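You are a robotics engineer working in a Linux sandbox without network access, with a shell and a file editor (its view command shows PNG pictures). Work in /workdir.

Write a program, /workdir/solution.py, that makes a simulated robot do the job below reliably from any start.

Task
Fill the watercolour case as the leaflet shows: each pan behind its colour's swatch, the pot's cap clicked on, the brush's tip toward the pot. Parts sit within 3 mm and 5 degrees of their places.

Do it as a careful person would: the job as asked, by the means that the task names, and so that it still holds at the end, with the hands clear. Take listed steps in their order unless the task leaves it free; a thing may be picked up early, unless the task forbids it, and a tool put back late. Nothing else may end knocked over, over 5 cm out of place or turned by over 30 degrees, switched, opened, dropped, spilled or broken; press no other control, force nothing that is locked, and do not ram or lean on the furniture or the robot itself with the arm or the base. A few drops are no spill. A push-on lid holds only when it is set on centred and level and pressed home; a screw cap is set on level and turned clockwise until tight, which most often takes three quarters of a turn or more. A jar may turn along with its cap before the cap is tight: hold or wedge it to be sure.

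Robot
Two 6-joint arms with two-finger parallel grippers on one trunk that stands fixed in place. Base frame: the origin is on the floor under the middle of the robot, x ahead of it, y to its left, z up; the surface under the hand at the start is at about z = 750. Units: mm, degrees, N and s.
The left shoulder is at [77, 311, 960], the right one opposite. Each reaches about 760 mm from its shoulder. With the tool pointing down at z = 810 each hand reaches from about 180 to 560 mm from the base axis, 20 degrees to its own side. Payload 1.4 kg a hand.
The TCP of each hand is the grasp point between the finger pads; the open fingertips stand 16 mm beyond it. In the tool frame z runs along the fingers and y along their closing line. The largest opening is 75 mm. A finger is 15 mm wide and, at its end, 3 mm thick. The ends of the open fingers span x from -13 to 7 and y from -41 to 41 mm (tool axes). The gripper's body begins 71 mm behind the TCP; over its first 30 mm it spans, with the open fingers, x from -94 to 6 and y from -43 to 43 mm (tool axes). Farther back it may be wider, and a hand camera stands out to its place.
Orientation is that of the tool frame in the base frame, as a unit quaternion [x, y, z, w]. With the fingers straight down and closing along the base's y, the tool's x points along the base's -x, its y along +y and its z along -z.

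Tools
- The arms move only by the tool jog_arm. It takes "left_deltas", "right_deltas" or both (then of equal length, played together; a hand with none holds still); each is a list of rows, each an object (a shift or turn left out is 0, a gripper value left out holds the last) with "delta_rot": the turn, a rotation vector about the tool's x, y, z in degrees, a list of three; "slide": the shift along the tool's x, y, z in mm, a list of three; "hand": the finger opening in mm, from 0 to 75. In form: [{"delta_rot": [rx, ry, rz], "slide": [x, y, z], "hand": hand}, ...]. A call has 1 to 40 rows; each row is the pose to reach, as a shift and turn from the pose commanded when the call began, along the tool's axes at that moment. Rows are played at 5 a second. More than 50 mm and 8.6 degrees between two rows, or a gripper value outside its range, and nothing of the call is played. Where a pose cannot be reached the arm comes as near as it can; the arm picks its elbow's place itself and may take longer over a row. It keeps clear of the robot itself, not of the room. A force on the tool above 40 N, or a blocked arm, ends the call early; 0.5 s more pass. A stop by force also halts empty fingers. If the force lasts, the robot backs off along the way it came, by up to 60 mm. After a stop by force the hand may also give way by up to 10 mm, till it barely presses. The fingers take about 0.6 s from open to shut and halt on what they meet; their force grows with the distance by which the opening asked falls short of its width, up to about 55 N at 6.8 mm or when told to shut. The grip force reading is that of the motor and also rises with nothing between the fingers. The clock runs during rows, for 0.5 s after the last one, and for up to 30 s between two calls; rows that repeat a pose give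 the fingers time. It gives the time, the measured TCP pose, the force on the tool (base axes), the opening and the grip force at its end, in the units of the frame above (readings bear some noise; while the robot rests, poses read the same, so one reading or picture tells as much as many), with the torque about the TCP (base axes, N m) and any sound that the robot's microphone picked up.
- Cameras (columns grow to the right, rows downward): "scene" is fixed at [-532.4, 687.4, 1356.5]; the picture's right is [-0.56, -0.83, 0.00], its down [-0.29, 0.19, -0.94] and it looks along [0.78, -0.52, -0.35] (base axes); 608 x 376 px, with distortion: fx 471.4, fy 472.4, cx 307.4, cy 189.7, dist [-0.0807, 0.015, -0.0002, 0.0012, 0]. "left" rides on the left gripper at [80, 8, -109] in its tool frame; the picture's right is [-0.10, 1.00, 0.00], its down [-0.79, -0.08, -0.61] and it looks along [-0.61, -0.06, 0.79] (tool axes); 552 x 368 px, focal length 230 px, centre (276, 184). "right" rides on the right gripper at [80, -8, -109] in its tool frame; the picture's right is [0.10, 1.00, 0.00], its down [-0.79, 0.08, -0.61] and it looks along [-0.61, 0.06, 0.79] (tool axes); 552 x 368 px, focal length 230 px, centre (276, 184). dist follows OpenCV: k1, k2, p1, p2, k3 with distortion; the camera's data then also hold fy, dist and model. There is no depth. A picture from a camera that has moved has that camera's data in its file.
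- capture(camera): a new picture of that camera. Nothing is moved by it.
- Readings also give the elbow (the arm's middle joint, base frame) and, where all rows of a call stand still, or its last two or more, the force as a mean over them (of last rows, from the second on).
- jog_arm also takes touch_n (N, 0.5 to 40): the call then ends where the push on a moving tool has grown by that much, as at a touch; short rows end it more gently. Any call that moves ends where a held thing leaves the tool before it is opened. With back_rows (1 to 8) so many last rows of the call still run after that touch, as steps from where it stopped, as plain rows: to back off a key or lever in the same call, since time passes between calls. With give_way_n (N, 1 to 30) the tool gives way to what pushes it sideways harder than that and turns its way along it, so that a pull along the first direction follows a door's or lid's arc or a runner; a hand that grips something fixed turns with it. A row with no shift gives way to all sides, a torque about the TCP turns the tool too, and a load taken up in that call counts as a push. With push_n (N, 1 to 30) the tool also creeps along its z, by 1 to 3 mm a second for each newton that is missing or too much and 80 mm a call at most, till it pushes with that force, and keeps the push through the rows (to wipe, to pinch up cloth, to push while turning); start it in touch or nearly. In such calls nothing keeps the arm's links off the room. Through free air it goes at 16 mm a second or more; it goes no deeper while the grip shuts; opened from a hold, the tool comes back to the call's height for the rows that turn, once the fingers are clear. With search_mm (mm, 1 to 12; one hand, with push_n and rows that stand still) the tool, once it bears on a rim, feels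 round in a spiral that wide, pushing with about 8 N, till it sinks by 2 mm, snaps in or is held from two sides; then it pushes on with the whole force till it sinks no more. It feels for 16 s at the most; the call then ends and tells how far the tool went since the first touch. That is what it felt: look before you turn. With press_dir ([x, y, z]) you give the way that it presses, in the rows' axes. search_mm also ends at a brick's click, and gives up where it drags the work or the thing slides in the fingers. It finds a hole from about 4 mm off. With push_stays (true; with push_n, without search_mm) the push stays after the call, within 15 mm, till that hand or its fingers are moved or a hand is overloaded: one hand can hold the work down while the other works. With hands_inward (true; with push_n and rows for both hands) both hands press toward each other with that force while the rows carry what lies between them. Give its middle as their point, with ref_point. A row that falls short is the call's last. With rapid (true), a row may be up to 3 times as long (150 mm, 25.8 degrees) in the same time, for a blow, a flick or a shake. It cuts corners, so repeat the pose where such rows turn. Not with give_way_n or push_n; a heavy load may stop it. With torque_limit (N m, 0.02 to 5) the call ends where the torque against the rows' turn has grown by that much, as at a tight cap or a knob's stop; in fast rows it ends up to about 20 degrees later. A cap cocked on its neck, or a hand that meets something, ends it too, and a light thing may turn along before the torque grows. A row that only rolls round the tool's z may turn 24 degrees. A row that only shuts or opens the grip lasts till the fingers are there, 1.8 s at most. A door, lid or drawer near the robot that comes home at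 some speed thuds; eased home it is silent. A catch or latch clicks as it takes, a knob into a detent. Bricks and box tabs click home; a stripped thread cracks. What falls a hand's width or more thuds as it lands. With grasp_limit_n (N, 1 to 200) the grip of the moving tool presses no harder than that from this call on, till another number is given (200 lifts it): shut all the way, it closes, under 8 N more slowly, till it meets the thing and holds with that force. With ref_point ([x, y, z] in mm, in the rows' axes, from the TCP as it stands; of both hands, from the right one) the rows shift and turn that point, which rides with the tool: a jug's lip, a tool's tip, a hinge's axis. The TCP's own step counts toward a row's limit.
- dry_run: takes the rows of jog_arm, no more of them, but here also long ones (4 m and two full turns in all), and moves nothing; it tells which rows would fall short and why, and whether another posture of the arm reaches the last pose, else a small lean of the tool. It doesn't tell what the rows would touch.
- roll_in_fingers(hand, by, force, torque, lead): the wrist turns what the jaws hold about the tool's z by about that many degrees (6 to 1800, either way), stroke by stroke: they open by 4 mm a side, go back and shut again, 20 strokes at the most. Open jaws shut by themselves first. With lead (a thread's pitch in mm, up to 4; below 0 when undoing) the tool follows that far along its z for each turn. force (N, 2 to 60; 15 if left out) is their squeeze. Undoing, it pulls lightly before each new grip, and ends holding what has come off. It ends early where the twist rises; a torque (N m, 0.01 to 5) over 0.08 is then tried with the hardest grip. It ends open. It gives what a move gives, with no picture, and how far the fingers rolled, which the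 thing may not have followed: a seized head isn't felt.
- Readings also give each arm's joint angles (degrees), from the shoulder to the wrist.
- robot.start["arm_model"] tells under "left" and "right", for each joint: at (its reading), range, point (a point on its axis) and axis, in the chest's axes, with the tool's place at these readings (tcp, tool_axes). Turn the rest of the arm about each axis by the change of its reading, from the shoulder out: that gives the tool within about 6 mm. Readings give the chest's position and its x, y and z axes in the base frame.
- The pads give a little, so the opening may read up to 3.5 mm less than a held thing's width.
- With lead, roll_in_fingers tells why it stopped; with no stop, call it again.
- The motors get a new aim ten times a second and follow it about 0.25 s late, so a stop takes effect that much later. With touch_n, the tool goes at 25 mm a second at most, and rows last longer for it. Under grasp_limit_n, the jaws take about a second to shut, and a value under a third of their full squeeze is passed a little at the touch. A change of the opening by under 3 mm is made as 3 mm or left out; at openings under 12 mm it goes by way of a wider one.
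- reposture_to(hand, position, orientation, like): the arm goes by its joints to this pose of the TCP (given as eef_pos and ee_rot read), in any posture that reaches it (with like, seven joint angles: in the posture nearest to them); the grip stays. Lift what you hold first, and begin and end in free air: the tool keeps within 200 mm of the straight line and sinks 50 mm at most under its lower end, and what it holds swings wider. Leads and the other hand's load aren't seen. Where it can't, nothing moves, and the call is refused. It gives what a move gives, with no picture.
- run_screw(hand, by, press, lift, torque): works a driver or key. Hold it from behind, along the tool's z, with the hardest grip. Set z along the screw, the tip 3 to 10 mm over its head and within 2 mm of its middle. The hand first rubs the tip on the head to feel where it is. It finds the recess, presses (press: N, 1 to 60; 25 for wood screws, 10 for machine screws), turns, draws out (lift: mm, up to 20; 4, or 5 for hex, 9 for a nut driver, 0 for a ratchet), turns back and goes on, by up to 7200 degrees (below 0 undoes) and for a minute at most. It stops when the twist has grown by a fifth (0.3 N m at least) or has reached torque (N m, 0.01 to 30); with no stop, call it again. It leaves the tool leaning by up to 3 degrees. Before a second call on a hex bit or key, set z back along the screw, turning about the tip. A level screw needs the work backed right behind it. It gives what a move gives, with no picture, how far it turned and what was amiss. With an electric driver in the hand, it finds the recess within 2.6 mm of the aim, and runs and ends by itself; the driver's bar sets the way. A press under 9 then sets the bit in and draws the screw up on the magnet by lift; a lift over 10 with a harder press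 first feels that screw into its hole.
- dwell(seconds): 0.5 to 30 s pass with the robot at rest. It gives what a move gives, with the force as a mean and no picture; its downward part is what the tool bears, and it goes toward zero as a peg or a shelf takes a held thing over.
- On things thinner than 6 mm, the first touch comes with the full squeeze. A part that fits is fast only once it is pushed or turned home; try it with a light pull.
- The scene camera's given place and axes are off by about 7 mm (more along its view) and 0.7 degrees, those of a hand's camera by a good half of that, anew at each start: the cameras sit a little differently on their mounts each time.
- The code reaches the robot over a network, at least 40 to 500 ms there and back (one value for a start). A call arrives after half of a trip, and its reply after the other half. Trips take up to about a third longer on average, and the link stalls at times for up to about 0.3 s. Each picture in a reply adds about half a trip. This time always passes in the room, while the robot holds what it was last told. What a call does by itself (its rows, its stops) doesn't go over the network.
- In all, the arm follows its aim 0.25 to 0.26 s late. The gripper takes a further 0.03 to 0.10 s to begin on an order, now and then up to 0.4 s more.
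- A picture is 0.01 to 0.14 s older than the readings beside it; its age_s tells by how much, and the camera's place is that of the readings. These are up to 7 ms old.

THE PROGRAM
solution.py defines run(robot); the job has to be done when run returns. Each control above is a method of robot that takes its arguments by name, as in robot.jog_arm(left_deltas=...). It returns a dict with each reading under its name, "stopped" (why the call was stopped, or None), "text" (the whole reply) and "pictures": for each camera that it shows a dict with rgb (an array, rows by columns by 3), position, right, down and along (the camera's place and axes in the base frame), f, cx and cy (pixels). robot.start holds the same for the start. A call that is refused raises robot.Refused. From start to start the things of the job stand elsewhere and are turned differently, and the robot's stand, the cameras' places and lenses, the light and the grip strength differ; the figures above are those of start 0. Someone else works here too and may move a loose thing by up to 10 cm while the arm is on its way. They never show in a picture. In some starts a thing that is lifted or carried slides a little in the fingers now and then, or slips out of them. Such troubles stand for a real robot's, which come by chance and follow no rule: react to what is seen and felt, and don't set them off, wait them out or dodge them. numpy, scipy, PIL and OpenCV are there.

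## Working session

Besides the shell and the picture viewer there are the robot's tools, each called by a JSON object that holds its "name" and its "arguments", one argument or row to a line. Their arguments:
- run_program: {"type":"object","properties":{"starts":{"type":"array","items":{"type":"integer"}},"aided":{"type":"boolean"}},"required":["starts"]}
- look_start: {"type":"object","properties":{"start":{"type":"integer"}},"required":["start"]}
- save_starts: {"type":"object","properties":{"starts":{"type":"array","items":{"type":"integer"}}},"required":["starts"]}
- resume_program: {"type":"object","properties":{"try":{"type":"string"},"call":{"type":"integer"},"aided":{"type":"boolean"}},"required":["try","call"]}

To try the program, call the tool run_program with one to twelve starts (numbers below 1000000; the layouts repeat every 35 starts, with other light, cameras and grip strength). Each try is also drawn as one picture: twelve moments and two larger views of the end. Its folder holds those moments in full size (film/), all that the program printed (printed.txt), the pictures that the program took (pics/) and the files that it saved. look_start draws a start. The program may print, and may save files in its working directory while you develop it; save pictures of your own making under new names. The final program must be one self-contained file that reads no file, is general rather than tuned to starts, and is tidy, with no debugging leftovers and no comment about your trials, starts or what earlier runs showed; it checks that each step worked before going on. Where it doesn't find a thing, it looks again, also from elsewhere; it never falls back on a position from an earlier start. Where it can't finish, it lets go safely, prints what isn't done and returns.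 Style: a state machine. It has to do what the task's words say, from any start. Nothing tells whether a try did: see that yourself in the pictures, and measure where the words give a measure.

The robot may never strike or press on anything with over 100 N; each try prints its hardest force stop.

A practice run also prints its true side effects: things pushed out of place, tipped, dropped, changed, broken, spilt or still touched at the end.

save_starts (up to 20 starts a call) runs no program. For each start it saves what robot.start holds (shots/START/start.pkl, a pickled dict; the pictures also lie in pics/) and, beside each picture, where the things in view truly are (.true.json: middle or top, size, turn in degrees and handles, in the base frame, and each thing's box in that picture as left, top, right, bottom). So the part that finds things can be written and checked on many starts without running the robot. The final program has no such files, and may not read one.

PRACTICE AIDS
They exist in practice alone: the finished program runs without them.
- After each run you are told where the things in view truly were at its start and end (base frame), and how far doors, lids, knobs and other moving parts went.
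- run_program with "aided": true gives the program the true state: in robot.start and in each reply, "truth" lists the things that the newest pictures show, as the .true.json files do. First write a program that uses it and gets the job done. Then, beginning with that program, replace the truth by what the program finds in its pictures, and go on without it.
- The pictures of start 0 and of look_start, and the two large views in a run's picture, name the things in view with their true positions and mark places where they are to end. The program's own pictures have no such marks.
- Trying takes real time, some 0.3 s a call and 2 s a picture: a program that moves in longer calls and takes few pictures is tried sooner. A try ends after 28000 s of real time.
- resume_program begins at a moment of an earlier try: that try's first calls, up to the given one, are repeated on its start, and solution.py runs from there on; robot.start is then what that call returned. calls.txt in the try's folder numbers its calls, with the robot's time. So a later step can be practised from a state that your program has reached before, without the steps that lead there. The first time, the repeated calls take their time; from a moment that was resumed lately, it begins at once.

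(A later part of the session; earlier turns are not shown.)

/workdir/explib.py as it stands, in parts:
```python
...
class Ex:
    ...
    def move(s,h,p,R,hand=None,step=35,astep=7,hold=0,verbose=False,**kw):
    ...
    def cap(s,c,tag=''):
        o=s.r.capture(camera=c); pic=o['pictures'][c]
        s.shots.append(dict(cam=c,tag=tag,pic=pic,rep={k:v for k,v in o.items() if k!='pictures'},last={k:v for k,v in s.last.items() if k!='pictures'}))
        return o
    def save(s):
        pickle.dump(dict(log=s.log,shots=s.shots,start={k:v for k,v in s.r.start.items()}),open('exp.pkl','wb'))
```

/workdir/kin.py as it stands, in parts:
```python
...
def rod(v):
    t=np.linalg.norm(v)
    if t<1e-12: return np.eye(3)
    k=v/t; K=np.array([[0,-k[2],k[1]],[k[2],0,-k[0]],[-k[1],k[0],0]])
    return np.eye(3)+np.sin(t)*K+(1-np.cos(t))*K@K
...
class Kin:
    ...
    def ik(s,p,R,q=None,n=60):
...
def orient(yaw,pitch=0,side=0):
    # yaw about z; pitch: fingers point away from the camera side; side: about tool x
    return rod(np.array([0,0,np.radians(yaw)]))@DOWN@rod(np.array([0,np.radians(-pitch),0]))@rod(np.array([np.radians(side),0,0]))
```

{"name": "run_program", "arguments": {
  "starts": [0],
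  "aided": true
}}

```text
start 0: the program ran to its end; ended at 38 s after 33 calls; force stops 0; side effects: none; picture: runs/004_start0/film.png
truly, at the start (base frame, mm): yellow paint pan middle [520.0, -245.0, 769.0], turned -93.0 degrees; beige paint pan middle [440.0, 212.0, 769.0], turned -89.0 degrees; orange paint pan middle [440.0, -379.0, 769.0], turned -87.0 degrees; red paint pan middle [507.0, 270.0, 769.0], turned 134.0 degrees; pink paint pan middle [422.0, 150.0, 769.0], turned 41.0 degrees; purple paint pan middle [520.0, -312.0, 769.0], turned -82.0 degrees; blue paint pan middle [520.0, 212.0, 769.0], turned -94.0 degrees; teal paint pan middle [520.0, -379.0, 769.0], turned -92.0 degrees; green paint pan middle [440.0, -245.0, 769.0], turned -88.0 degrees; brown paint pan middle [520.0, 145.0, 769.0], turned -84.0 degrees; grey paint pan middle [440.0, -312.0, 769.0], turned -98.0 degrees; black paint pan middle [440.0, 279.0, 769.0], turned -99.0 degrees; water pot middle [610.0, -265.0, 782.0], turned -90.0 degrees; mop brush middle [620.0, 207.0, 778.0], turned 54.0 degrees; pot cap middle [610.0, -350.0, 767.0], turned -90.0 degrees; blue t-shirt middle [392.0, 741.0, 760.0], its own corners (two of the hem, then the upper outer ends) [[192.0, 892.0, 752.0], [215.0, 580.0, 752.0], [505.0, 529.0, 754.0], [489.0, 914.0, 751.0]], the middle of its top edge [500.0, 741.0, 752.0], 56% lying open
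truly, at the end (base frame, mm): yellow paint pan middle [520.0, -245.0, 769.0], turned -93.0 degrees; beige paint pan middle [440.0, 212.0, 769.0], turned -89.0 degrees; orange paint pan middle [440.0, -379.0, 769.0], turned -87.0 degrees; red paint pan middle [507.0, 270.0, 769.0], turned 134.0 degrees; pink paint pan middle [422.0, 150.0, 769.0], turned 41.0 degrees; purple paint pan middle [520.0, -312.0, 769.0], turned -82.0 degrees; blue paint pan middle [520.0, 212.0, 769.0], turned -94.0 degrees; teal paint pan middle [520.0, -379.0, 769.0], turned -92.0 degrees; green paint pan middle [440.0, -245.0, 769.0], turned -88.0 degrees; brown paint pan middle [520.0, 145.0, 769.0], turned -84.0 degrees; grey paint pan middle [440.0, -312.0, 769.0], turned -98.0 degrees; black paint pan middle [440.0, 279.0, 769.0], turned -99.0 degrees; water pot middle [610.0, -265.0, 782.0], turned -90.0 degrees; mop brush middle [620.0, 207.0, 778.0], turned 54.0 degrees; pot cap middle [610.0, -350.0, 767.0], turned -90.0 degrees; watercolour case middle [520.0, -50.0, 775.0], turned -90.0 degrees
 [265.1, -460.5, 1021.5]
right_ee_rot: [0.003, 1.0, -0.004, 0.0]
right_force: [0.8, -0.2, 0.8]
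right_ft_torque: [-0.03, 0.02, -0.05]
right_grip_width: 75.1
right_gripper_force: 0.2
right_joint angles: [-32.6, 5.6, 0.0, 89.2, 84.9, 90.4, -32.3]
right_elbow: [99.0, -325.1, 1223.0]
left joints allow a turn about the tool's z of: [140.0, -100.0]
chest position: [-0.0, -0.1, 960.2]
chest axes: [[1.0, 0.0, 0.0], [0.0, 1.0, 0.0], [0.0, 0.0, 1.0]]
left t 2.5 cmd [400. 200. 960.] err [-1.4 -1.3  0.3] [ 0.02 -0.1  -0.23] F [-0.7, 0.3, -1.2] w 75.1 pics []
dict_keys(['stopped', 'text', 'taken', 'truth', 'pictures'])
taken
left t 4.3 cmd [520.  30. 950.] err [-4.9 13.2  6.4] [-1.69 -1.45 -0.3 ] F [-5.6, 1.9, -1.0] w 75.1 pics []
left t 6.1 cmd [600.  20. 950.] err [-14.4  18.7  -1.7] [0.   1.43 0.  ] F [7.2, -4.1, 1.2] w 75.1 pics []
left t 7.3 cmd [ 640.   30. 1010.] err [-13.3  16.4  -0.6] [0.   1.02 0.  ] F [-4.9, 2.5, -2.8] w 75.1 pics []
left t 9.2 cmd [520.  30. 900.] err [-13.8  18.7   1.3] [ 0.04  0.89 -0.23] F [-6.5, 4.4, -2.2] w 75.1 pics []
left t 10.1 cmd [520.  30. 840.] err [-14.3  17.5   0.9] [ 0.04  1.   -0.23] F [2.6, -1.9, 2.0] w 75.1 pics []
left t 11.4 cmd [480.  30. 840.] err [-15.   17.1   2.1] [ 0.01  0.76 -0.11] F [1.0, -0.4, -0.4] w 75.1 pics []
left t 12.6 cmd [560.  60. 840.] err [-16.1  18.1   0.5] [-0.13  1.24  0.09] F [-7.6, 2.6, -1.0] w 75.1 pics []
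left t 15.9 cmd [480.  30. 900.] err [-13.   17.8   1. ] [0.29 0.95 0.37] F [0.3, -0.3, 0.2] w 75.1 pics []
left t 16.9 cmd [480.  30. 840.] err [-14.7  18.4   1. ] [0.38 1.02 0.27] F [1.0, -0.9, 1.5] w 75.1 pics []
left t 20.2 cmd [380. 120. 900.] err [-12.7  17.    2.3] [ 0.11  1.26 -0.46] F [-0.9, 1.0, -0.6] w 29.6 pics []
right t 22.8 cmd [ 400. -150.  950.] err [ 0.2  0.4 -0.6] [ 0.11 -0.11  0.  ] F [-5.2, -1.8, -2.2] w 75.1 pics []
right t 26.2 cmd [ 400. -150.  950.] err [0.4 0.7 0.4] [-0.28 -0.15 -0.05] F [-0.8, 0.4, 0.4] w 75.1 pics []
left t 29.4 cmd [380. 120. 950.] err [-11.9  18.    2.1] [0.08 1.05 0.16] F [0.6, -0.2, 0.0] w 29.6 pics []
left t 32.7 cmd [380. 300. 950.] err [-13.4  18.1   2.7] [ 0.    1.15 -0.34] F [-2.7, -0.2, -1.1] w 75.1 pics []
right t 36.0 cmd [ 480. -130.  880.] err [ 0.5 -0.1  0.7] [ 0.09 -0.44  0.24] F [-7.7, -3.3, -0.2] w 75.1 pics []
right t 37.2 cmd [ 520. -130.  840.] err [ 1.7 -0.7  0.9] [-0.1  -0.55 -0.12] F [-9.0, -3.8, -1.4] w 75.1 pics []
right t 38.3 cmd [ 560. -130.  840.] err [ 1.5 -0.5  0. ] [0.09 0.08 0.13] F [8.4, 3.9, -1.0] w 75.1 pics []
```

```bash
cd /workdir; ls runs/004_start0 runs/004_start0/pics | head -70; head -60 runs/004_start0/printed.txt; cat runs/004_start0/calls.txt | cut -c1-200 | head; python3 - <<'E'
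import pickle,numpy as np
d=pickle.load(open('runs/004_start0/exp.pkl','rb'))
for l in d['log']:
    print(l['p'],l['rep'][l['h']+'_joint angles'],[t for t in l['rep']['text'].split('\n') if not t.startswith(('left_','right_','chest','clock'))])
print(d['log'][1]['rep'].keys())
E
```

```text
runs/004_start0:
calls.txt
exp.pkl
film
film.png
pics
printed.txt
solution.py

runs/004_start0/pics:
000_left.json
000_left.png
000_right.json
000_right.png
000_scene.json
000_scene.png
002_left.json
002_left.png
004_left.json
004_left.png
007_left.json
007_left.png
009_left.json
009_left.png
012_left.json
012_left.png
015_left.json
015_left.png
017_left.json
017_left.png
019_left.json
019_left.png
022_left.json
022_left.png
026_right.json
026_right.png
028_right.json
028_right.png
031_right.json
031_right.png
035_right.json
035_right.png
037_right.json
037_right.png
039_right.json
039_right.png
clock: 2.5
left_eef_pos: [398.6, 198.7, 960.3]
left_ee_rot: [0.002, 0.996, 0.0, 0.088]
left_force: [-0.7, 0.3, -1.2]
left_ft_torque: [-0.03, 0.07, -0.07]
left_grip_width: 75.1
left_gripper_force: 0.1
left_joint angles: [16.0, 18.2, 0.0, 86.9, 65.1, 92.8, 15.6]
left_elbow: [158.1, 271.8, 1210.9]
right_eef_pos: [265.1, -460.5, 1021.5]
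right_ee_rot: [0.003, 1.0, -0.004, 0.0]
right_force: [0.8, -0.2, 0.8]
right_ft_torque: [-0.03, 0.02, -0.05]
right_grip_width: 75.1
right_gripper_force: 0.2
right_joint angles: [-32.6, 5.6, 0.0, 89.2, 84.9, 90.4, -32.3]
right_elbow: [99.0, -325.1, 1223.0]
left joints allow a turn about the tool's z of: [140.0, -100.0]
chest position: [-0.0, -0.1, 960.2]
chest axes: [[1.0, 0.0, 0.0], [0.0, 1.0, 0.0], [0.0, 0.0, 1.0]]
left t 2.5 cmd [400. 200. 960.] err [-1.4 -1.3  0.3] [ 0.02 -0.1  -0.23] F [-0.7, 0.3, -1.2] w 75.1 pics []
dict_keys(['stopped', 'text', 'taken', 'truth', 'pictures'])
taken
left t 4.3 cmd [520.  30. 950.] err [-4.9 13.2  6.4] [-1.69 -1.45 -0.3 ] F [-5.6, 1.9, -1.0] w 75.1 pics []
left t 6.1 cmd [600.  20. 950.] err [-14.4  18.7  -1.7] [0.   1.43 0.  ] F [7.2, -4.1, 1.2] w 75.1 pics []
left t 7.3 cmd [ 640.   30. 1010.] err [-13.3  16.4  -0.6] [0.   1.02 0.  ] F [-4.9, 2.5, -2.8] w 75.1 pics []
left t 9.2 cmd [520.  30. 900.] err [-13.8  18.7   1.3] [ 0.04  0.89 -0.23] F [-6.5, 4.4, -2.2] w 75.1 pics []
left t 10.1 cmd [520.  30. 840.] err [-14.3  17.5   0.9] [ 0.04  1.   -0.23] F [2.6, -1.9, 2.0] w 75.1 pics []
left t 11.4 cmd [480.  30. 840.] err [-15.   17.1   2.1] [ 0.01  0.76 -0.11] F [1.0, -0.4, -0.4] w 75.1 pics []
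left t 12.6 cmd [560.  60. 840.] err [-16.1  18.1   0.5] [-0.13  1.24  0.09] F [-7.6, 2.6, -1.0] w 75.1 pics []
left t 15.9 cmd [480.  30. 900.] err [-13.   17.8   1. ] [0.29 0.95 0.37] F [0.3, -0.3, 0.2] w 75.1 pics []
left t 16.9 cmd [480.  30. 840.] err [-14.7  18.4   1. ] [0.38 1.02 0.27] F [1.0, -0.9, 1.5] w 75.1 pics []
left t 20.2 cmd [380. 120. 900.] err [-12.7  17.    2.3] [ 0.11  1.26 -0.46] F [-0.9, 1.0, -0.6] w 29.6 pics []
right t 22.8 cmd [ 400. -150.  950.] err [ 0.2  0.4 -0.6] [ 0.11 -0.11  0.  ] F [-5.2, -1.8, -2.2] w 75.1 pics []
right t 26.2 cmd [ 400. -150.  950.] err [0.4 0.7 0.4] [-0.28 -0.15 -0.05] F [-0.8, 0.4, 0.4] w 75.1 pics []
left t 29.4 cmd [380. 120. 950.] err [-11.9  18.    2.1] [0.08 1.05 0.16] F [0.6, -0.2, 0.0] w 29.6 pics []
left t 32.7 cmd [380. 300. 950.] err [-13.4  18.1   2.7] [ 0.    1.15 -0.34] F [-2.7, -0.2, -1.1] w 75.1 pics []
right t 36.0 cmd [ 480. -130.  880.] err [ 0.5 -0.1  0.7] [ 0.09 -0.44  0.24] F [-7.7, -3.3, -0.2] w 75.1 pics []
right t 37.2 cmd [ 520. -130.  840.] err [ 1.7 -0.7  0.9] [-0.1  -0.55 -0.12] F [-9.0, -3.8, -1.4] w 75.1 pics []
right t 38.3 cmd [ 560. -130.  840.] err [ 1.5 -0.5  0. ] [0.09 0.08 0.13] F [8.4, 3.9, -1.0] w 75.1 pics []
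1 2.5 s jog_arm
2 2.5 s capture
3 4.3 s jog_arm
4 4.4 s capture
5 6.1 s jog_arm
6 6.1 s capture
7 7.3 s jog_arm
8 7.4 s capture
9 9.2 s jog_arm
10 10.1 s jog_arm
[400. 200. 960.] [16.0, 18.2, 0.0, 86.9, 65.1, 92.8, 15.6] ["left joints allow a turn about the tool's z of: [140.0, -100.0]"]
[520.  30. 950.] [30.0, 59.1, 0.0, 20.9, 80.3, 99.1, 28.5] ['left hand out of reach, approached as far as the arm can: row 6 (row 6: joint 4 at its end (1 is at the shoulder); short by 22.0 mm and 1.0 degrees)', "left joints allow a turn about the tool's z of: [0.0, 0.0]"]
[600.  20. 950.] [31.3, 42.8, 0.0, 63.1, 29.9, 112.9, 21.9] ["left joints allow a turn about the tool's z of: [140.0, -90.0]"]
[ 640.   30. 1010.] [29.6, 43.4, 0.0, 55.2, 26.0, 114.9, 16.2] ["left joints allow a turn about the tool's z of: [130.0, -100.0]"]
[520.  30. 900.] [30.1, 52.2, 0.0, 46.6, 64.5, 99.4, 28.5] ["left joints allow a turn about the tool's z of: [150.0, -90.0]"]
[520.  30. 840.] [30.3, 53.0, 0.0, 58.9, 51.6, 99.5, 28.7] ["left joints allow a turn about the tool's z of: [150.0, -90.0]"]
[480.  30. 840.] [30.1, 59.7, 0.0, 45.8, 70.8, 92.1, 29.9] ["left joints allow a turn about the tool's z of: [150.0, -90.0]"]
[560.  60. 840.] [25.2, 59.5, 0.0, 46.7, 56.6, 97.8, 24.1] ["left joints allow a turn about the tool's z of: [140.0, -90.0]"]
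[480.  30. 900.] [31.6, 49.4, 0.0, 51.1, 72.4, 77.1, -57.1] ["left joints allow a turn about the tool's z of: [60.0, -180.0]"]
[480.  30. 840.] [31.7, 50.0, 0.0, 63.6, 59.4, 77.1, -57.0] ["left joints allow a turn about the tool's z of: [60.0, -180.0]"]
[380. 120. 900.] [24.7, 28.3, 0.0, 87.1, 65.7, 89.5, 24.3] ["left joints allow a turn about the tool's z of: [150.0, -90.0]"]
[ 400. -150.  950.] [21.4, 32.0, 0.0, 70.4, 77.5, 89.9, 21.3] ["right joints allow a turn about the tool's z of: [100.0, -140.0]"]
[ 400. -150.  950.] [15.2, 15.0, 0.0, 95.6, 58.9, 56.8, -71.6] ["right joints allow a turn about the tool's z of: [200.0, -40.0]"]
[380. 120. 950.] [33.6, 22.8, 0.0, 83.5, 74.6, 89.6, -56.2] ["left joints allow a turn about the tool's z of: [60.0, -180.0]"]
[380. 300. 950.] [-2.9, 18.6, 0.0, 89.3, 73.2, 90.0, -3.2] ["left joints allow a turn about the tool's z of: [120.0, -120.0]"]
[ 480. -130.  880.] [21.4, 43.7, 0.0, 65.9, 60.6, 93.6, 20.9] ["right joints allow a turn about the tool's z of: [100.0, -140.0]"]
[ 520. -130.  840.] [19.7, 56.4, 0.0, 52.1, 61.6, 93.6, 19.4] ["right joints allow a turn about the tool's z of: [100.0, -140.0]"]
[ 560. -130.  840.] [19.2, 56.4, 0.0, 53.0, 51.7, 96.3, 18.1] ["right joints allow a turn about the tool's z of: [100.0, -140.0]"]
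dict_keys(['stopped', 'text', 'clock', 'left_eef_pos', 'left_ee_rot', 'left_force', 'left_ft_torque', 'left_grip_width', 'left_gripper_force', 'left_joint angles', 'left_elbow', 'left hand out of reach, approached as far as the arm can', 'right_eef_pos', 'right_ee_rot', 'right_force', 'right_ft_torque', 'right_grip_width', 'right_gripper_force', 'right_joint angles', 'right_elbow', "left joints allow a turn about the tool's z of", 'chest position', 'chest axes', 'truth'])
```

```bash
cd /workdir; cat > show.py <<'E'
import sys,cv2,numpy as np
out=sys.argv[1]; sc=float(sys.argv[2]); nc=int(sys.argv[3]); ims=[]
for f in sys.argv[4:]:
    im=cv2.imread(f); im=cv2.resize(im,(int(552*sc),int(368*sc)),interpolation=cv2.INTER_CUBIC)
    cv2.putText(im,f.split('/')[-1][:-4],(5,20),0,0.6,(0,0,255),2); ims.append(im)
while len(ims)%nc: ims.append(np.zeros_like(ims[0]))
cv2.imwrite(out,np.vstack([np.hstack(ims[i:i+nc]) for i in range(0,len(ims),nc)]))
E
P=runs/004_start0/pics; python3 show.py tmp/a.png 1 3 $P/00[2-9]*.png $P/0[1-3]*.png
```

```text
(no output)
```

View /workdir/tmp/a.png

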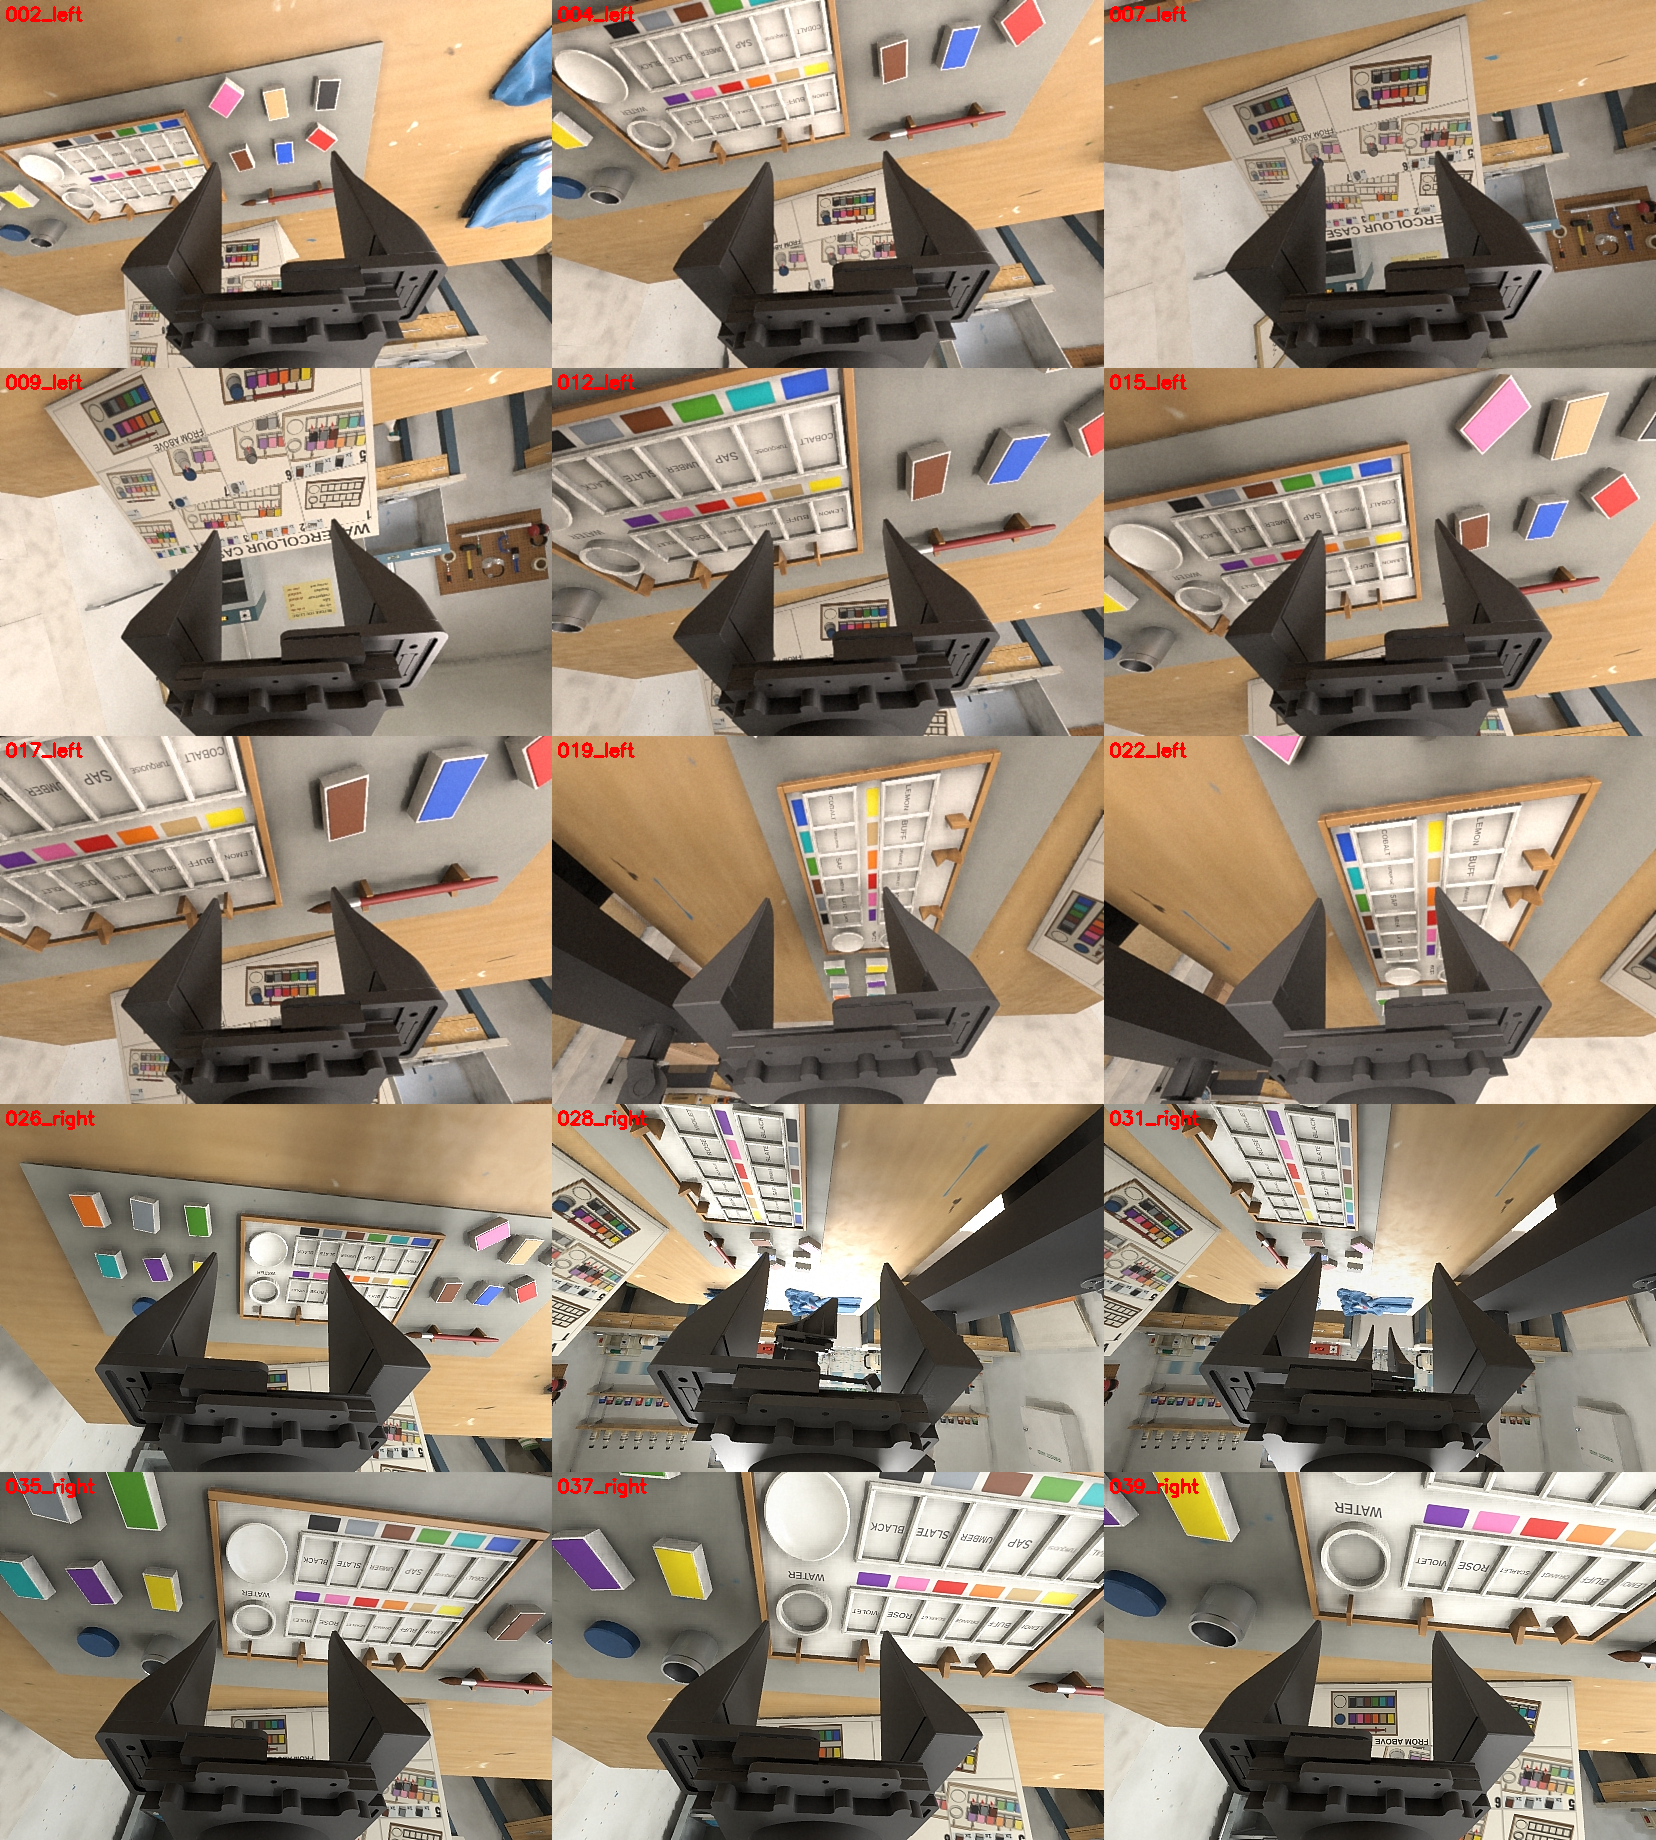

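```bash
cd /workdir; cat > crop.py <<'E'
import sys,cv2,numpy as np
# crop.py out file x0 y0 x1 y1 scale
f=sys.argv[2]; x0,y0,x1,y1=map(int,sys.argv[3:7]); s=int(sys.argv[7])
im=cv2.resize(cv2.imread(f)[y0:y1,x0:x1],None,fx=s,fy=s,interpolation=cv2.INTER_CUBIC)
for x in range((x0+19)//20*20,x1,20):
    X=int((x-x0+0.5)*s); cv2.line(im,(X,0),(X,8),(0,0,255),1); cv2.putText(im,str(x),(X-12,20),0,0.4,(0,0,255),1)
for y in range((y0+19)//20*20,y1,20):
    Y=int((y-y0+0.5)*s); cv2.line(im,(0,Y),(8,Y),(0,0,255),1); cv2.putText(im,str(y),(10,Y+4),0,0.4,(0,0,255),1)
cv2.imwrite(sys.argv[1],im)
E
P=runs/004_start0/pics; python3 crop.py tmp/a.png $P/037_right.png 180 0 552 220 4;  python3 crop.py tmp/b.png $P/039_right.png 0 0 552 220 3
```

```text
(no output)
```

View /workdir/tmp/a.png

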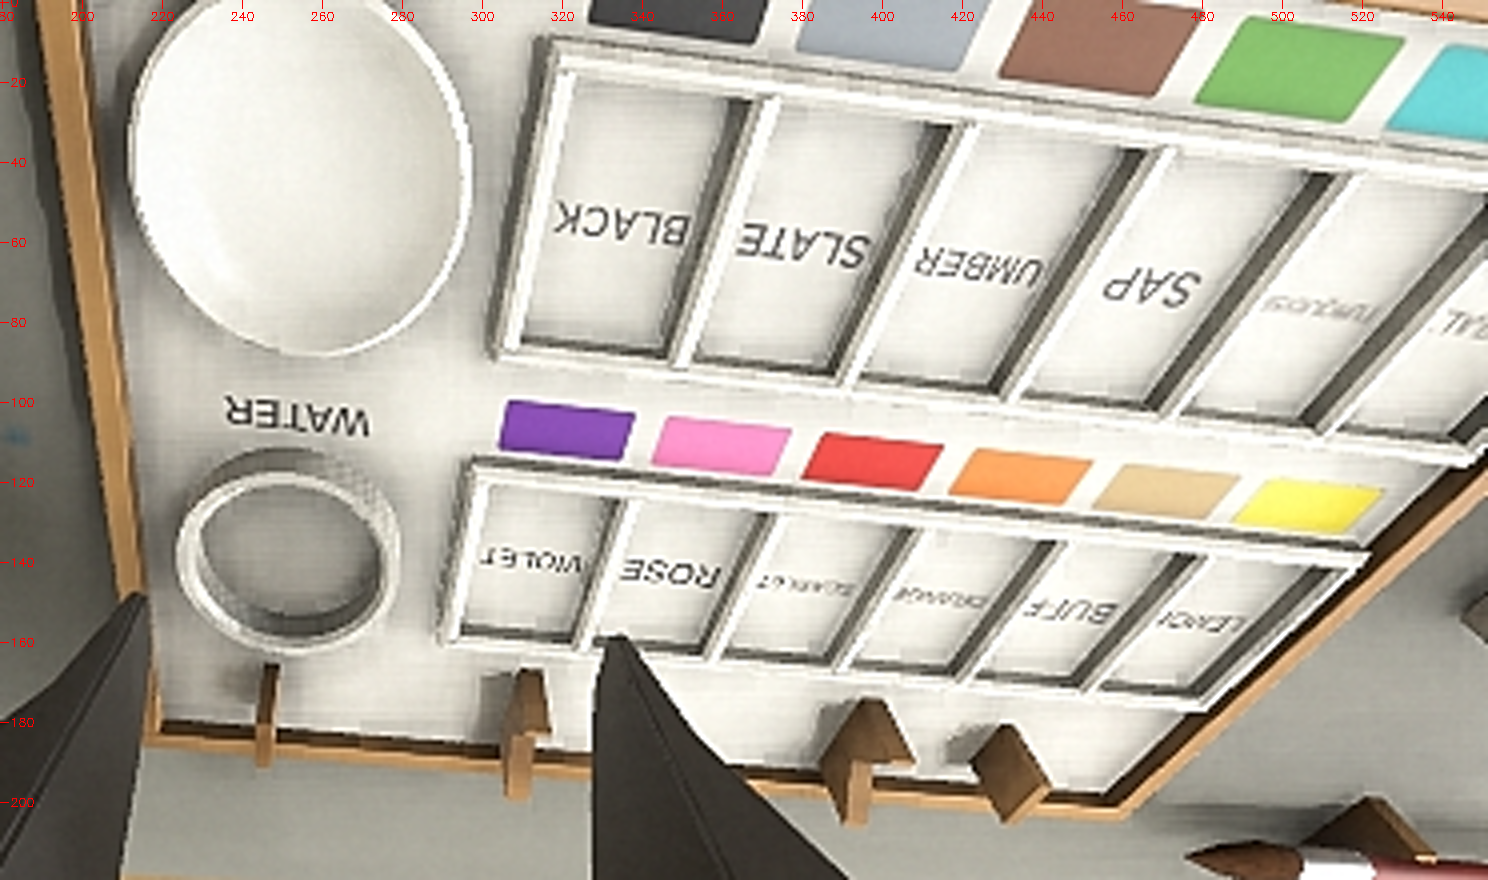

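View /workdir/tmp/b.png

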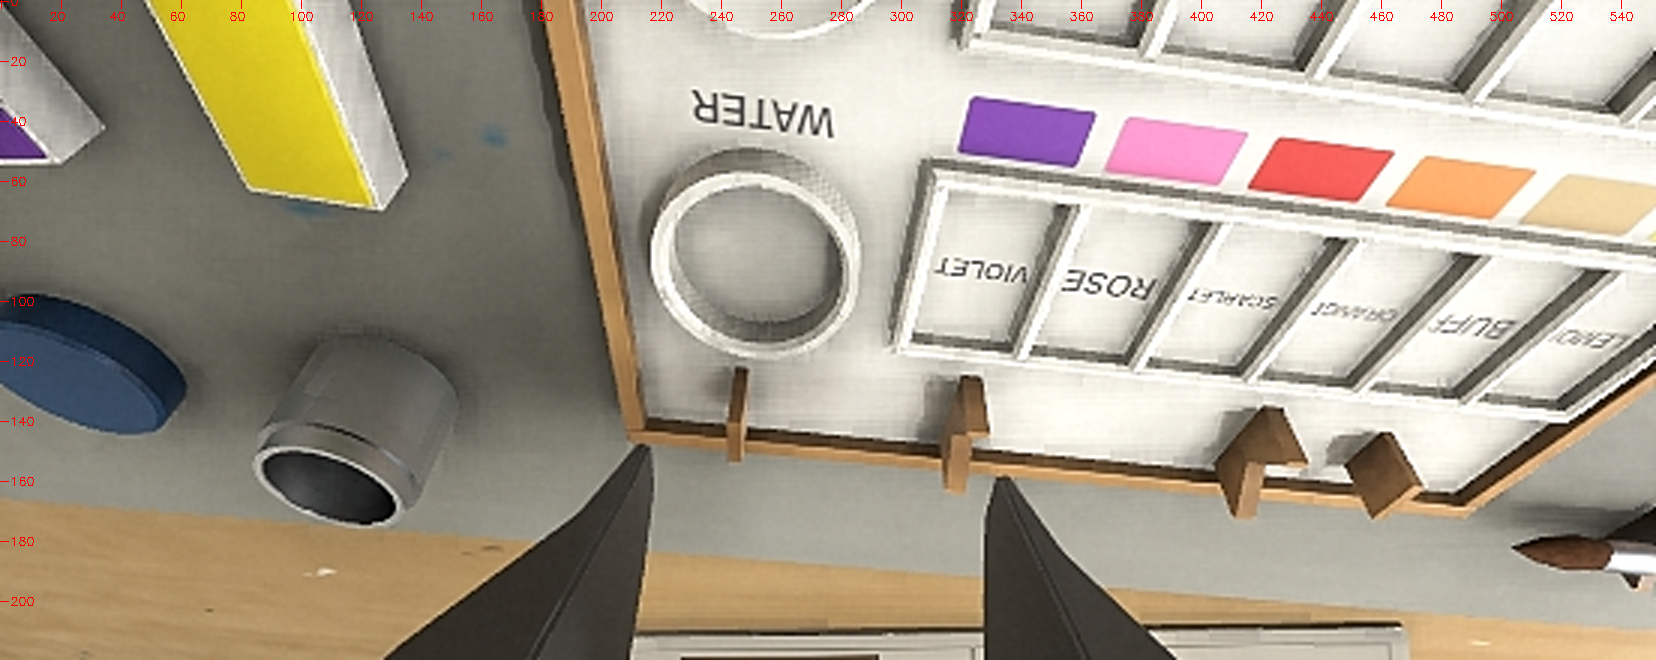

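```bash
cd /workdir; cat > ba0.py <<'E'
import pickle,json,cv2,numpy as np
from kin import *
from scipy.optimize import least_squares
np.set_printoptions(precision=2,suppress=True,linewidth=200)
d=pickle.load(open('runs/004_start0/exp.pkl','rb'))
S=d['shots']
def blob(im,x,y,tol=22):
    lab=cv2.cvtColor(cv2.GaussianBlur(im,(3,3),0.6),cv2.COLOR_RGB2LAB).astype(float)
    m=(np.linalg.norm(lab-lab[y,x],axis=2)<tol).astype(np.uint8)
    n,l,st,c=cv2.connectedComponentsWithStats(m,connectivity=4)
    return c[l[y,x]],st[l[y,x],4]
# seeds
seed={
 0:dict(Ppink=(227,100),Pbeige=(276,104),Pblack=(328,95),Pbrown=(244,159),Pblue=(285,153),Pred=(321,138),Pyellow=(17,197),S0=(190,163),S2=(154,169),S3=(136,173),S5=(98,179),S6=(173,124),S7=(150,128),S8=(127,133),S9=(105,138),S11=(62,146)),
 4:dict(Pbrown=(378,106),Pblue=(467,87),S0=(273,116),S1=(235,124),S2=(198,131),S3=(160,138),S4=(124,146),S5=(88,153),S6=(254,15),S7=(198,28),S8=(146,40),S9=(96,51),S10=(50,62)),
 5:dict(Ppink=(392,48),Pbeige=(478,57),Pbrown=(371,163),Pblue=(442,152),Pred=(512,127),S0=(286,171),S1=(254,176),S3=(191,187),S4=(161,192),S5=(131,197),S6=(271,99),S7=(231,107),S8=(193,115),S9=(154,122),S10=(118,129),S11=(83,136)),
 9:dict(Porange=(87,106),Pgrey=(143,110),Pgreen=(197,116),Pteal=(107,161),Ppurple=(156,165),Ppink=(494,130),Pbrown=(451,188),Pblue=(490,190),S0=(401,178),S2=(362,175),S3=(342,173),S4=(321,172),S5=(301,170),S6=(425,138),S7=(403,136),S8=(380,134),S9=(357,132),S10=(333,130),S11=(310,128)),
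 12:dict(Pyellow=(161,116),Ppurple=(89,112),Pbrown=(521,152),S0=(450,138),S1=(422,135),S2=(394,133),S3=(366,130),S4=(337,127),S5=(307,124),S6=(501,72),S7=(467,68),S8=(433,64),S9=(397,60),S10=(361,55),S11=(324,51)),
 13:dict(Pyellow=(127,95),S0=(506,126),S1=(470,122),S2=(434,118),S3=(397,115),S4=(359,111),S5=(321,107),S8=(504,17)),
}
T={t['name'].split()[0]:t for t in json.load(open('shots/0/pics/000_left.true.json'))['things']}
obs=[]
for k,sd in seed.items():
    for n,(x,y) in sd.items():
        c,a=blob(S[k]['pic']['rgb'],x,y)
        if np.hypot(*(c-[x,y]))>5: print('skip',k,n,c,a); continue
        obs.append((k,n,c))
ks=list(seed)
def cam0(k):
    p=S[k]['pic']; return np.array(p['position']),Rot.from_matrix(np.array([p['right'],p['down'],p['along']]).T).as_matrix()
def pt(n,g):
    if n[0]=='P': return np.array(T[n[1:]]['centre'][:2]+[778.])
    i=int(n[1:]); return np.array([g[0] if i<6 else g[1],g[2]-g[3]*(i%6),g[4]])
def res(x):
    r=[]
    for k,n,c in obs:
        j=ks.index(k); p,R=cam0(k); p=p+x[5+6*j:8+6*j]; R=rod(x[8+6*j:11+6*j])@R
        v=R.T@(pt(n,x)-p); r+=list(229.9*v[:2]/v[2]+[275.5,183.5]-c)
    return np.array(r)
x=np.r_[510,440,60,33,765,np.zeros(6*len(ks))]
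o=least_squares(res,x,loss='soft_l1'); x=o.x
print(x[:5],np.std(o.fun))
cams={}
for j,k in enumerate(ks):
    print(k,S[k]['cam'],x[5+6*j:8+6*j],np.degrees(x[8+6*j:11+6*j])); p,R=cam0(k); cams[k]=(p+x[5+6*j:8+6*j],rod(x[8+6*j:11+6*j])@R)
pickle.dump(cams,open('tmp/cams0.pkl','wb'))
def ortho(k,z,sc=5,box=(410,630,-205,105)):
    p,R=cams[k]
    X,Y=np.meshgrid(np.arange(box[1],box[0],-1/sc),np.arange(box[3],box[2],-1/sc),indexing='ij')
    v=(np.stack([X,Y,X*0+z],-1)-p)@R
    return cv2.remap(S[k]['pic']['rgb'][:,:,::-1],(229.9*v[...,0]/v[...,2]+275.5).astype('f'),(229.9*v[...,1]/v[...,2]+183.5).astype('f'),cv2.INTER_CUBIC)
im=ortho(12,x[4])
for X in range(420,630,10): cv2.putText(im,str(X-520),(0,(630-X)*5+4),0,0.4,(0,0,255)); cv2.line(im,(30,(630-X)*5),(40,(630-X)*5),(0,0,255))
for Y in range(-200,105,10): cv2.putText(im,str(Y+50),((105-Y)*5-10,12),0,0.4,(0,0,255)); cv2.line(im,((105-Y)*5,14),((105-Y)*5,24),(0,0,255))
cv2.imwrite('tmp/a.png',im)
E
python3 ba0.py
```

```text
Still running in the background as job /tmp/bash_jobs.1000/3b9481888e0d (pid 1348).
```

View /workdir/tmp/a.png

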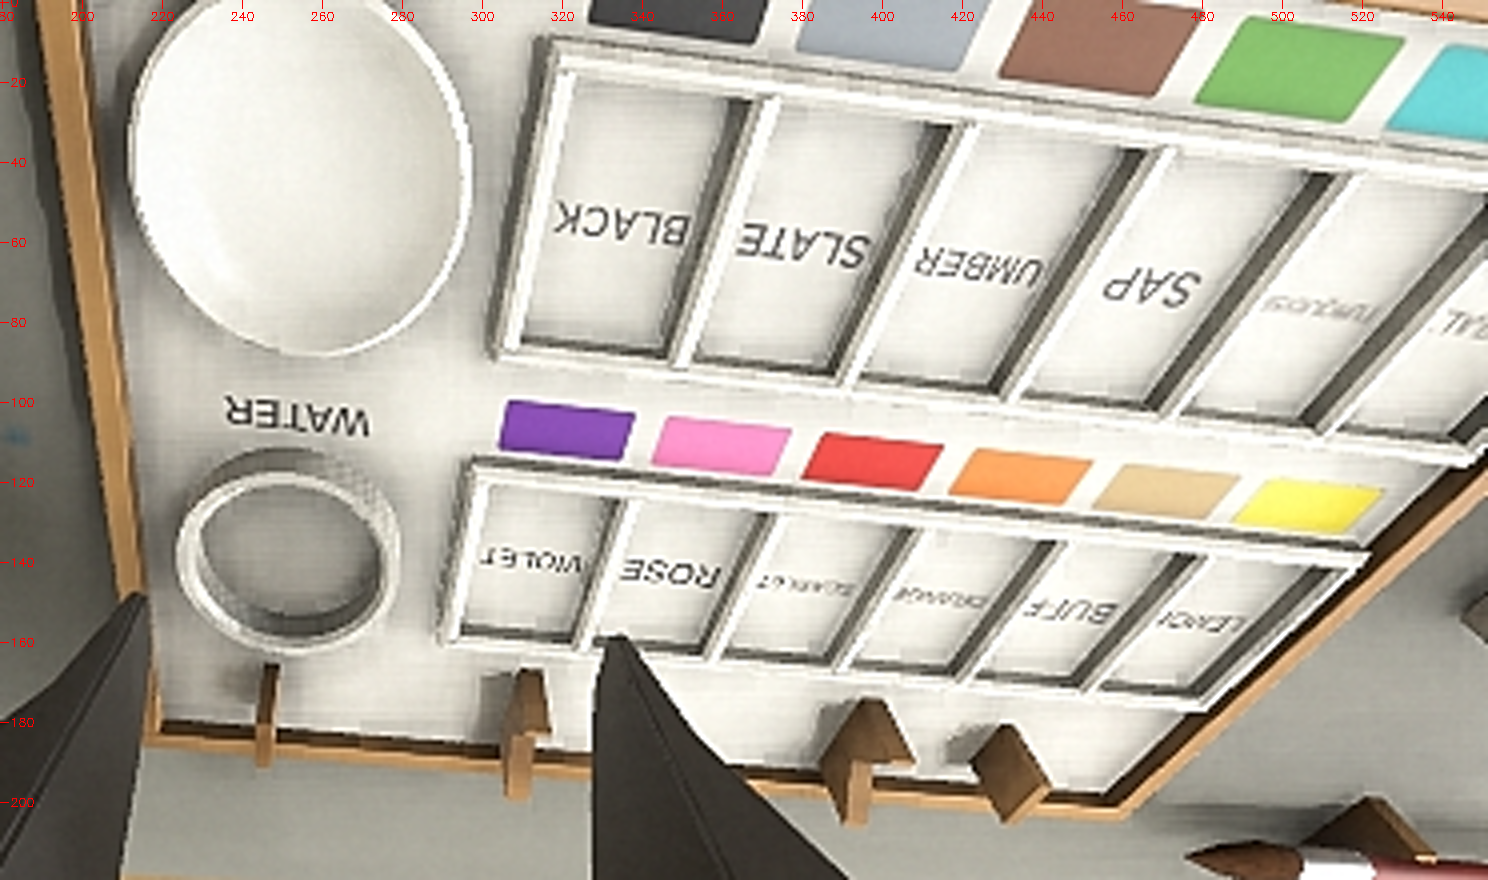

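```bash
kill -- -$(cat /tmp/bash_jobs.1000/3b9481888e0d/pid); cd /workdir; sed -i "s/o=least_squares(res,x,loss='soft_l1')/C0={k:cam0(k) for k in ks}; cam0=C0.get; o=least_squares(res,x,method='lm',max_nfev=600)/" ba0.py; export OMP_NUM_THREADS=1; time timeout 100 python3 ba0.py
```

```text
skip 4 S10 [43.72 64.54] 1367
skip 5 S10 [122.13 132.01] 749
skip 9 Pgrey [181.8  129.65] 18666
skip 9 S3 [245.66 270.76] 22528
skip 12 Pbrown [512.43 147.24] 1531
[495.46 433.92 -20.57  24.91 736.7 ] 19.07105135356819
0 left [ 330.88 -494.49  -21.08] [67.32 58.5   2.78]
4 left [ 131.23 -205.15  -28.58] [47.95 49.97 10.02]
5 left [ 170.86 -198.09  -66.07] [42.22 58.89  0.76]
9 right [  42.46 -189.31  -98.58] [21.8  -1.02 17.41]
12 right [ 96.72  -9.93 -29.58] [-10.78  26.68   3.5 ]
13 right [ 63.16 -32.98 -38.64] [-5.1  21.15  6.43]
real	0m3.824s
user	0m3.474s
sys	0m0.436s
```

```bash
cd /workdir; sed -i "s/\['things'\]}/['things'] if 'pan' in t['name']}/" ba0.py; export OMP_NUM_THREADS=1; time timeout 100 python3 ba0.py
```

```text
skip 4 S10 [43.72 64.54] 1367
skip 5 S10 [122.13 132.01] 749
skip 9 Pgrey [181.8  129.65] 18666
skip 9 S3 [245.66 270.76] 22528
skip 12 Pbrown [512.43 147.24] 1531
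[514.08 443.89  62.9   32.11 768.64] 0.37990379690991977
0 left [-1.64  8.72  7.61] [ 3.25  2.27 -3.42]
4 left [-0.04 11.64  5.65] [ 4.72  2.32 -3.16]
5 left [0.41 9.68 7.22] [ 3.96  1.9  -3.66]
9 right [ 1.88 -1.39  6.59] [0.44 0.92 0.27]
12 right [ 3.89 -4.51  8.08] [0.48 1.78 0.46]
13 right [ 2.78 -2.49  8.02] [0.11 1.55 0.59]
real	0m2.079s
user	0m1.818s
sys	0m0.449s
```

View /workdir/tmp/a.png

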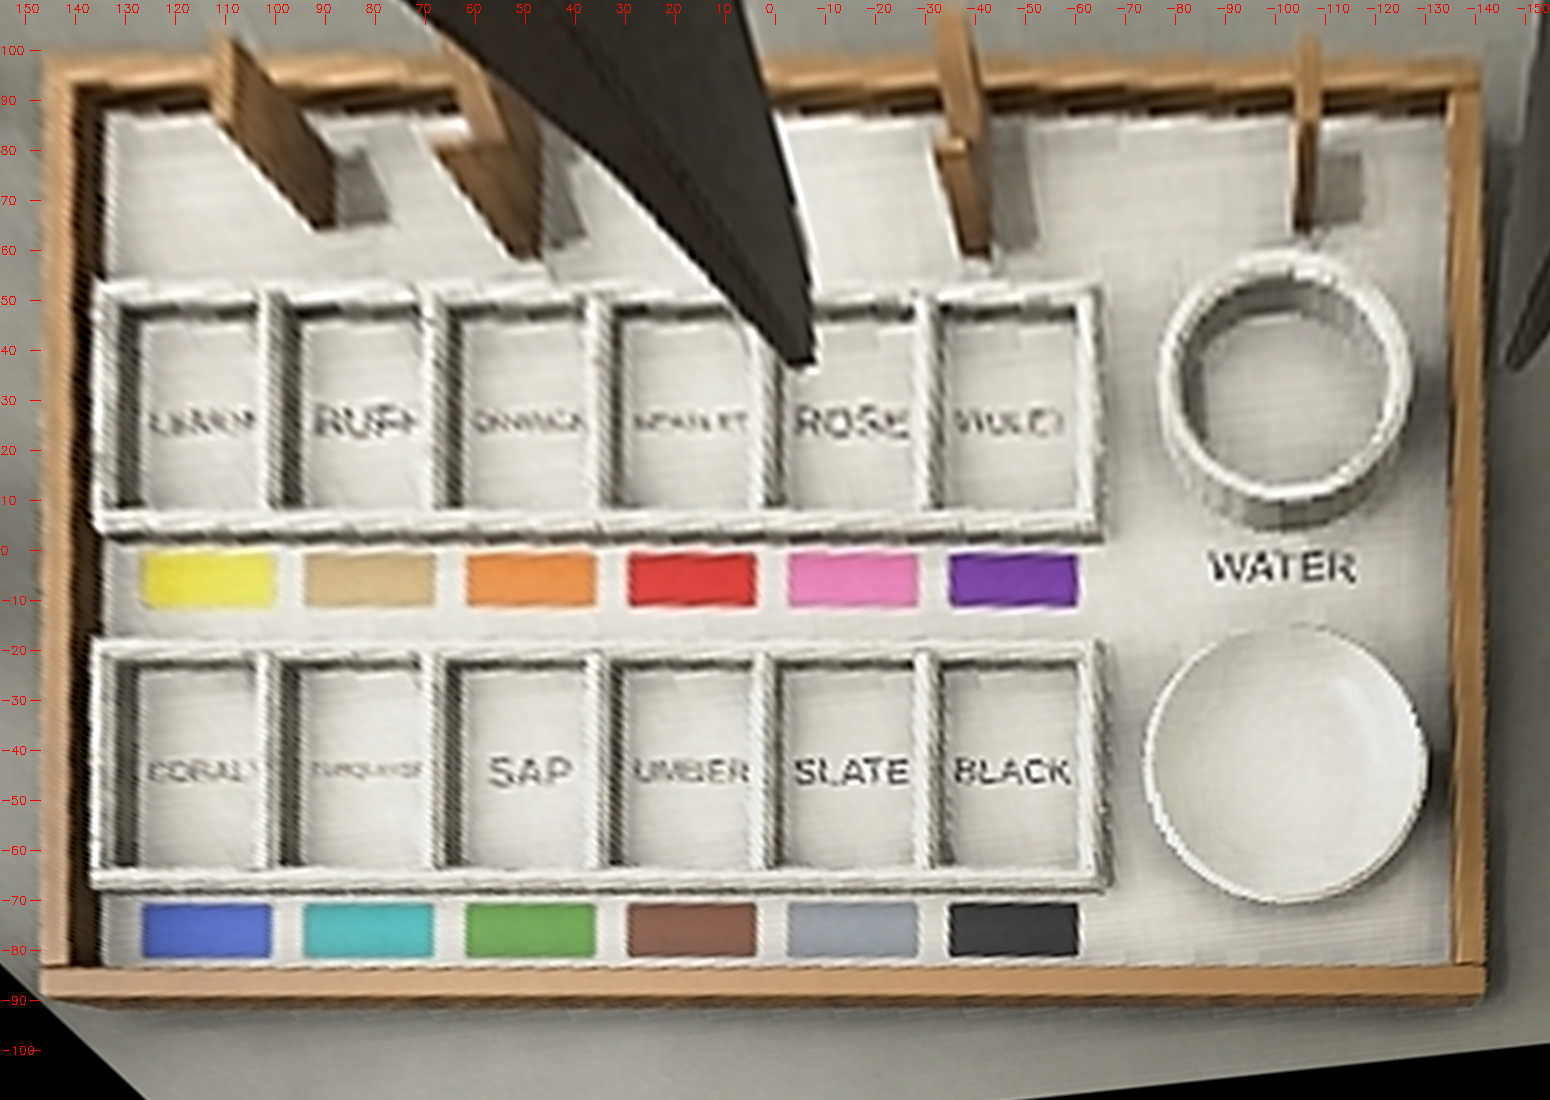

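```bash
cd /workdir; python3 - <<'E'
import pickle
p=pickle.load(open('shots/8/start.pkl','rb'))['pictures']['scene']
print({k:v for k,v in p.items() if k!='rgb'})
E
cat > e2.py <<'E'
def run(robot):
    e=Ex(robot)
    sc=robot.start['pictures']['scene']
    c=sc['position']+sc['along']*230+sc['down']*40
    az=np.degrees(np.arctan2(sc['along'][1],sc['along'][0]))
    print(c,az)
    e.move('left',c,orient(az+90,0),hand=20)
    e.cap('scene')
    e.move('left',c,orient(az+180,0),hand=27)
    e.cap('scene')
    e.move('left',[300,450,980],orient(0,0),hand=75)
    cx,cy=520,0
    rng=np.random.default_rng(0)
    for h,sg in (('left',1),('right',-1)):
        for w in (75,60,45,27,12,0,75):
            e.move(h,[420,sg*120,900],orient(0,10),hand=w,hold=4); e.cap(h,'fing')
        n=0
        while n<22:
            p=np.array([rng.uniform(430,600),sg*rng.uniform(-60,200),rng.uniform(830,900)])
            R=orient(rng.uniform(-45,45)-sg*15,rng.uniform(0,35),rng.uniform(-8,8))
            q,err=e.K[h].ik(p,R,np.array(e.last[h+'_joint angles'])[J])
            if err>0.5 or q[2]<30 or abs(q[3])>82: continue
            cam=p+R@[80,0,-109]; a=R@[-0.61,0,0.79]; v=np.array([cx,cy,768])-cam
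            if a@v/np.linalg.norm(v)<0.85: continue
            e.move(h,p,R,hold=2); e.cap(h,'cal'); n+=1
        e.move(h,[300,sg*400,950],orient(0,0))
    e.save()
E
cat kin.py explib.py e2.py > solution.py
```

```text
{'position': array([ 206.6,  936.2, 1108.4]), 'right': array([-0.9438, -0.3306,  0.    ]), 'down': array([-0.0865,  0.247 , -0.9652]), 'along': array([ 0.3191, -0.9109, -0.2617]), 'f': 471.4, 'cx': 307.4, 'cy': 189.7, 'fy': 472.4, 'dist': array([-0.0807,  0.015 , -0.0002,  0.0012,  0.    ]), 'model': 'radial', 'age_s': 0.095}
```

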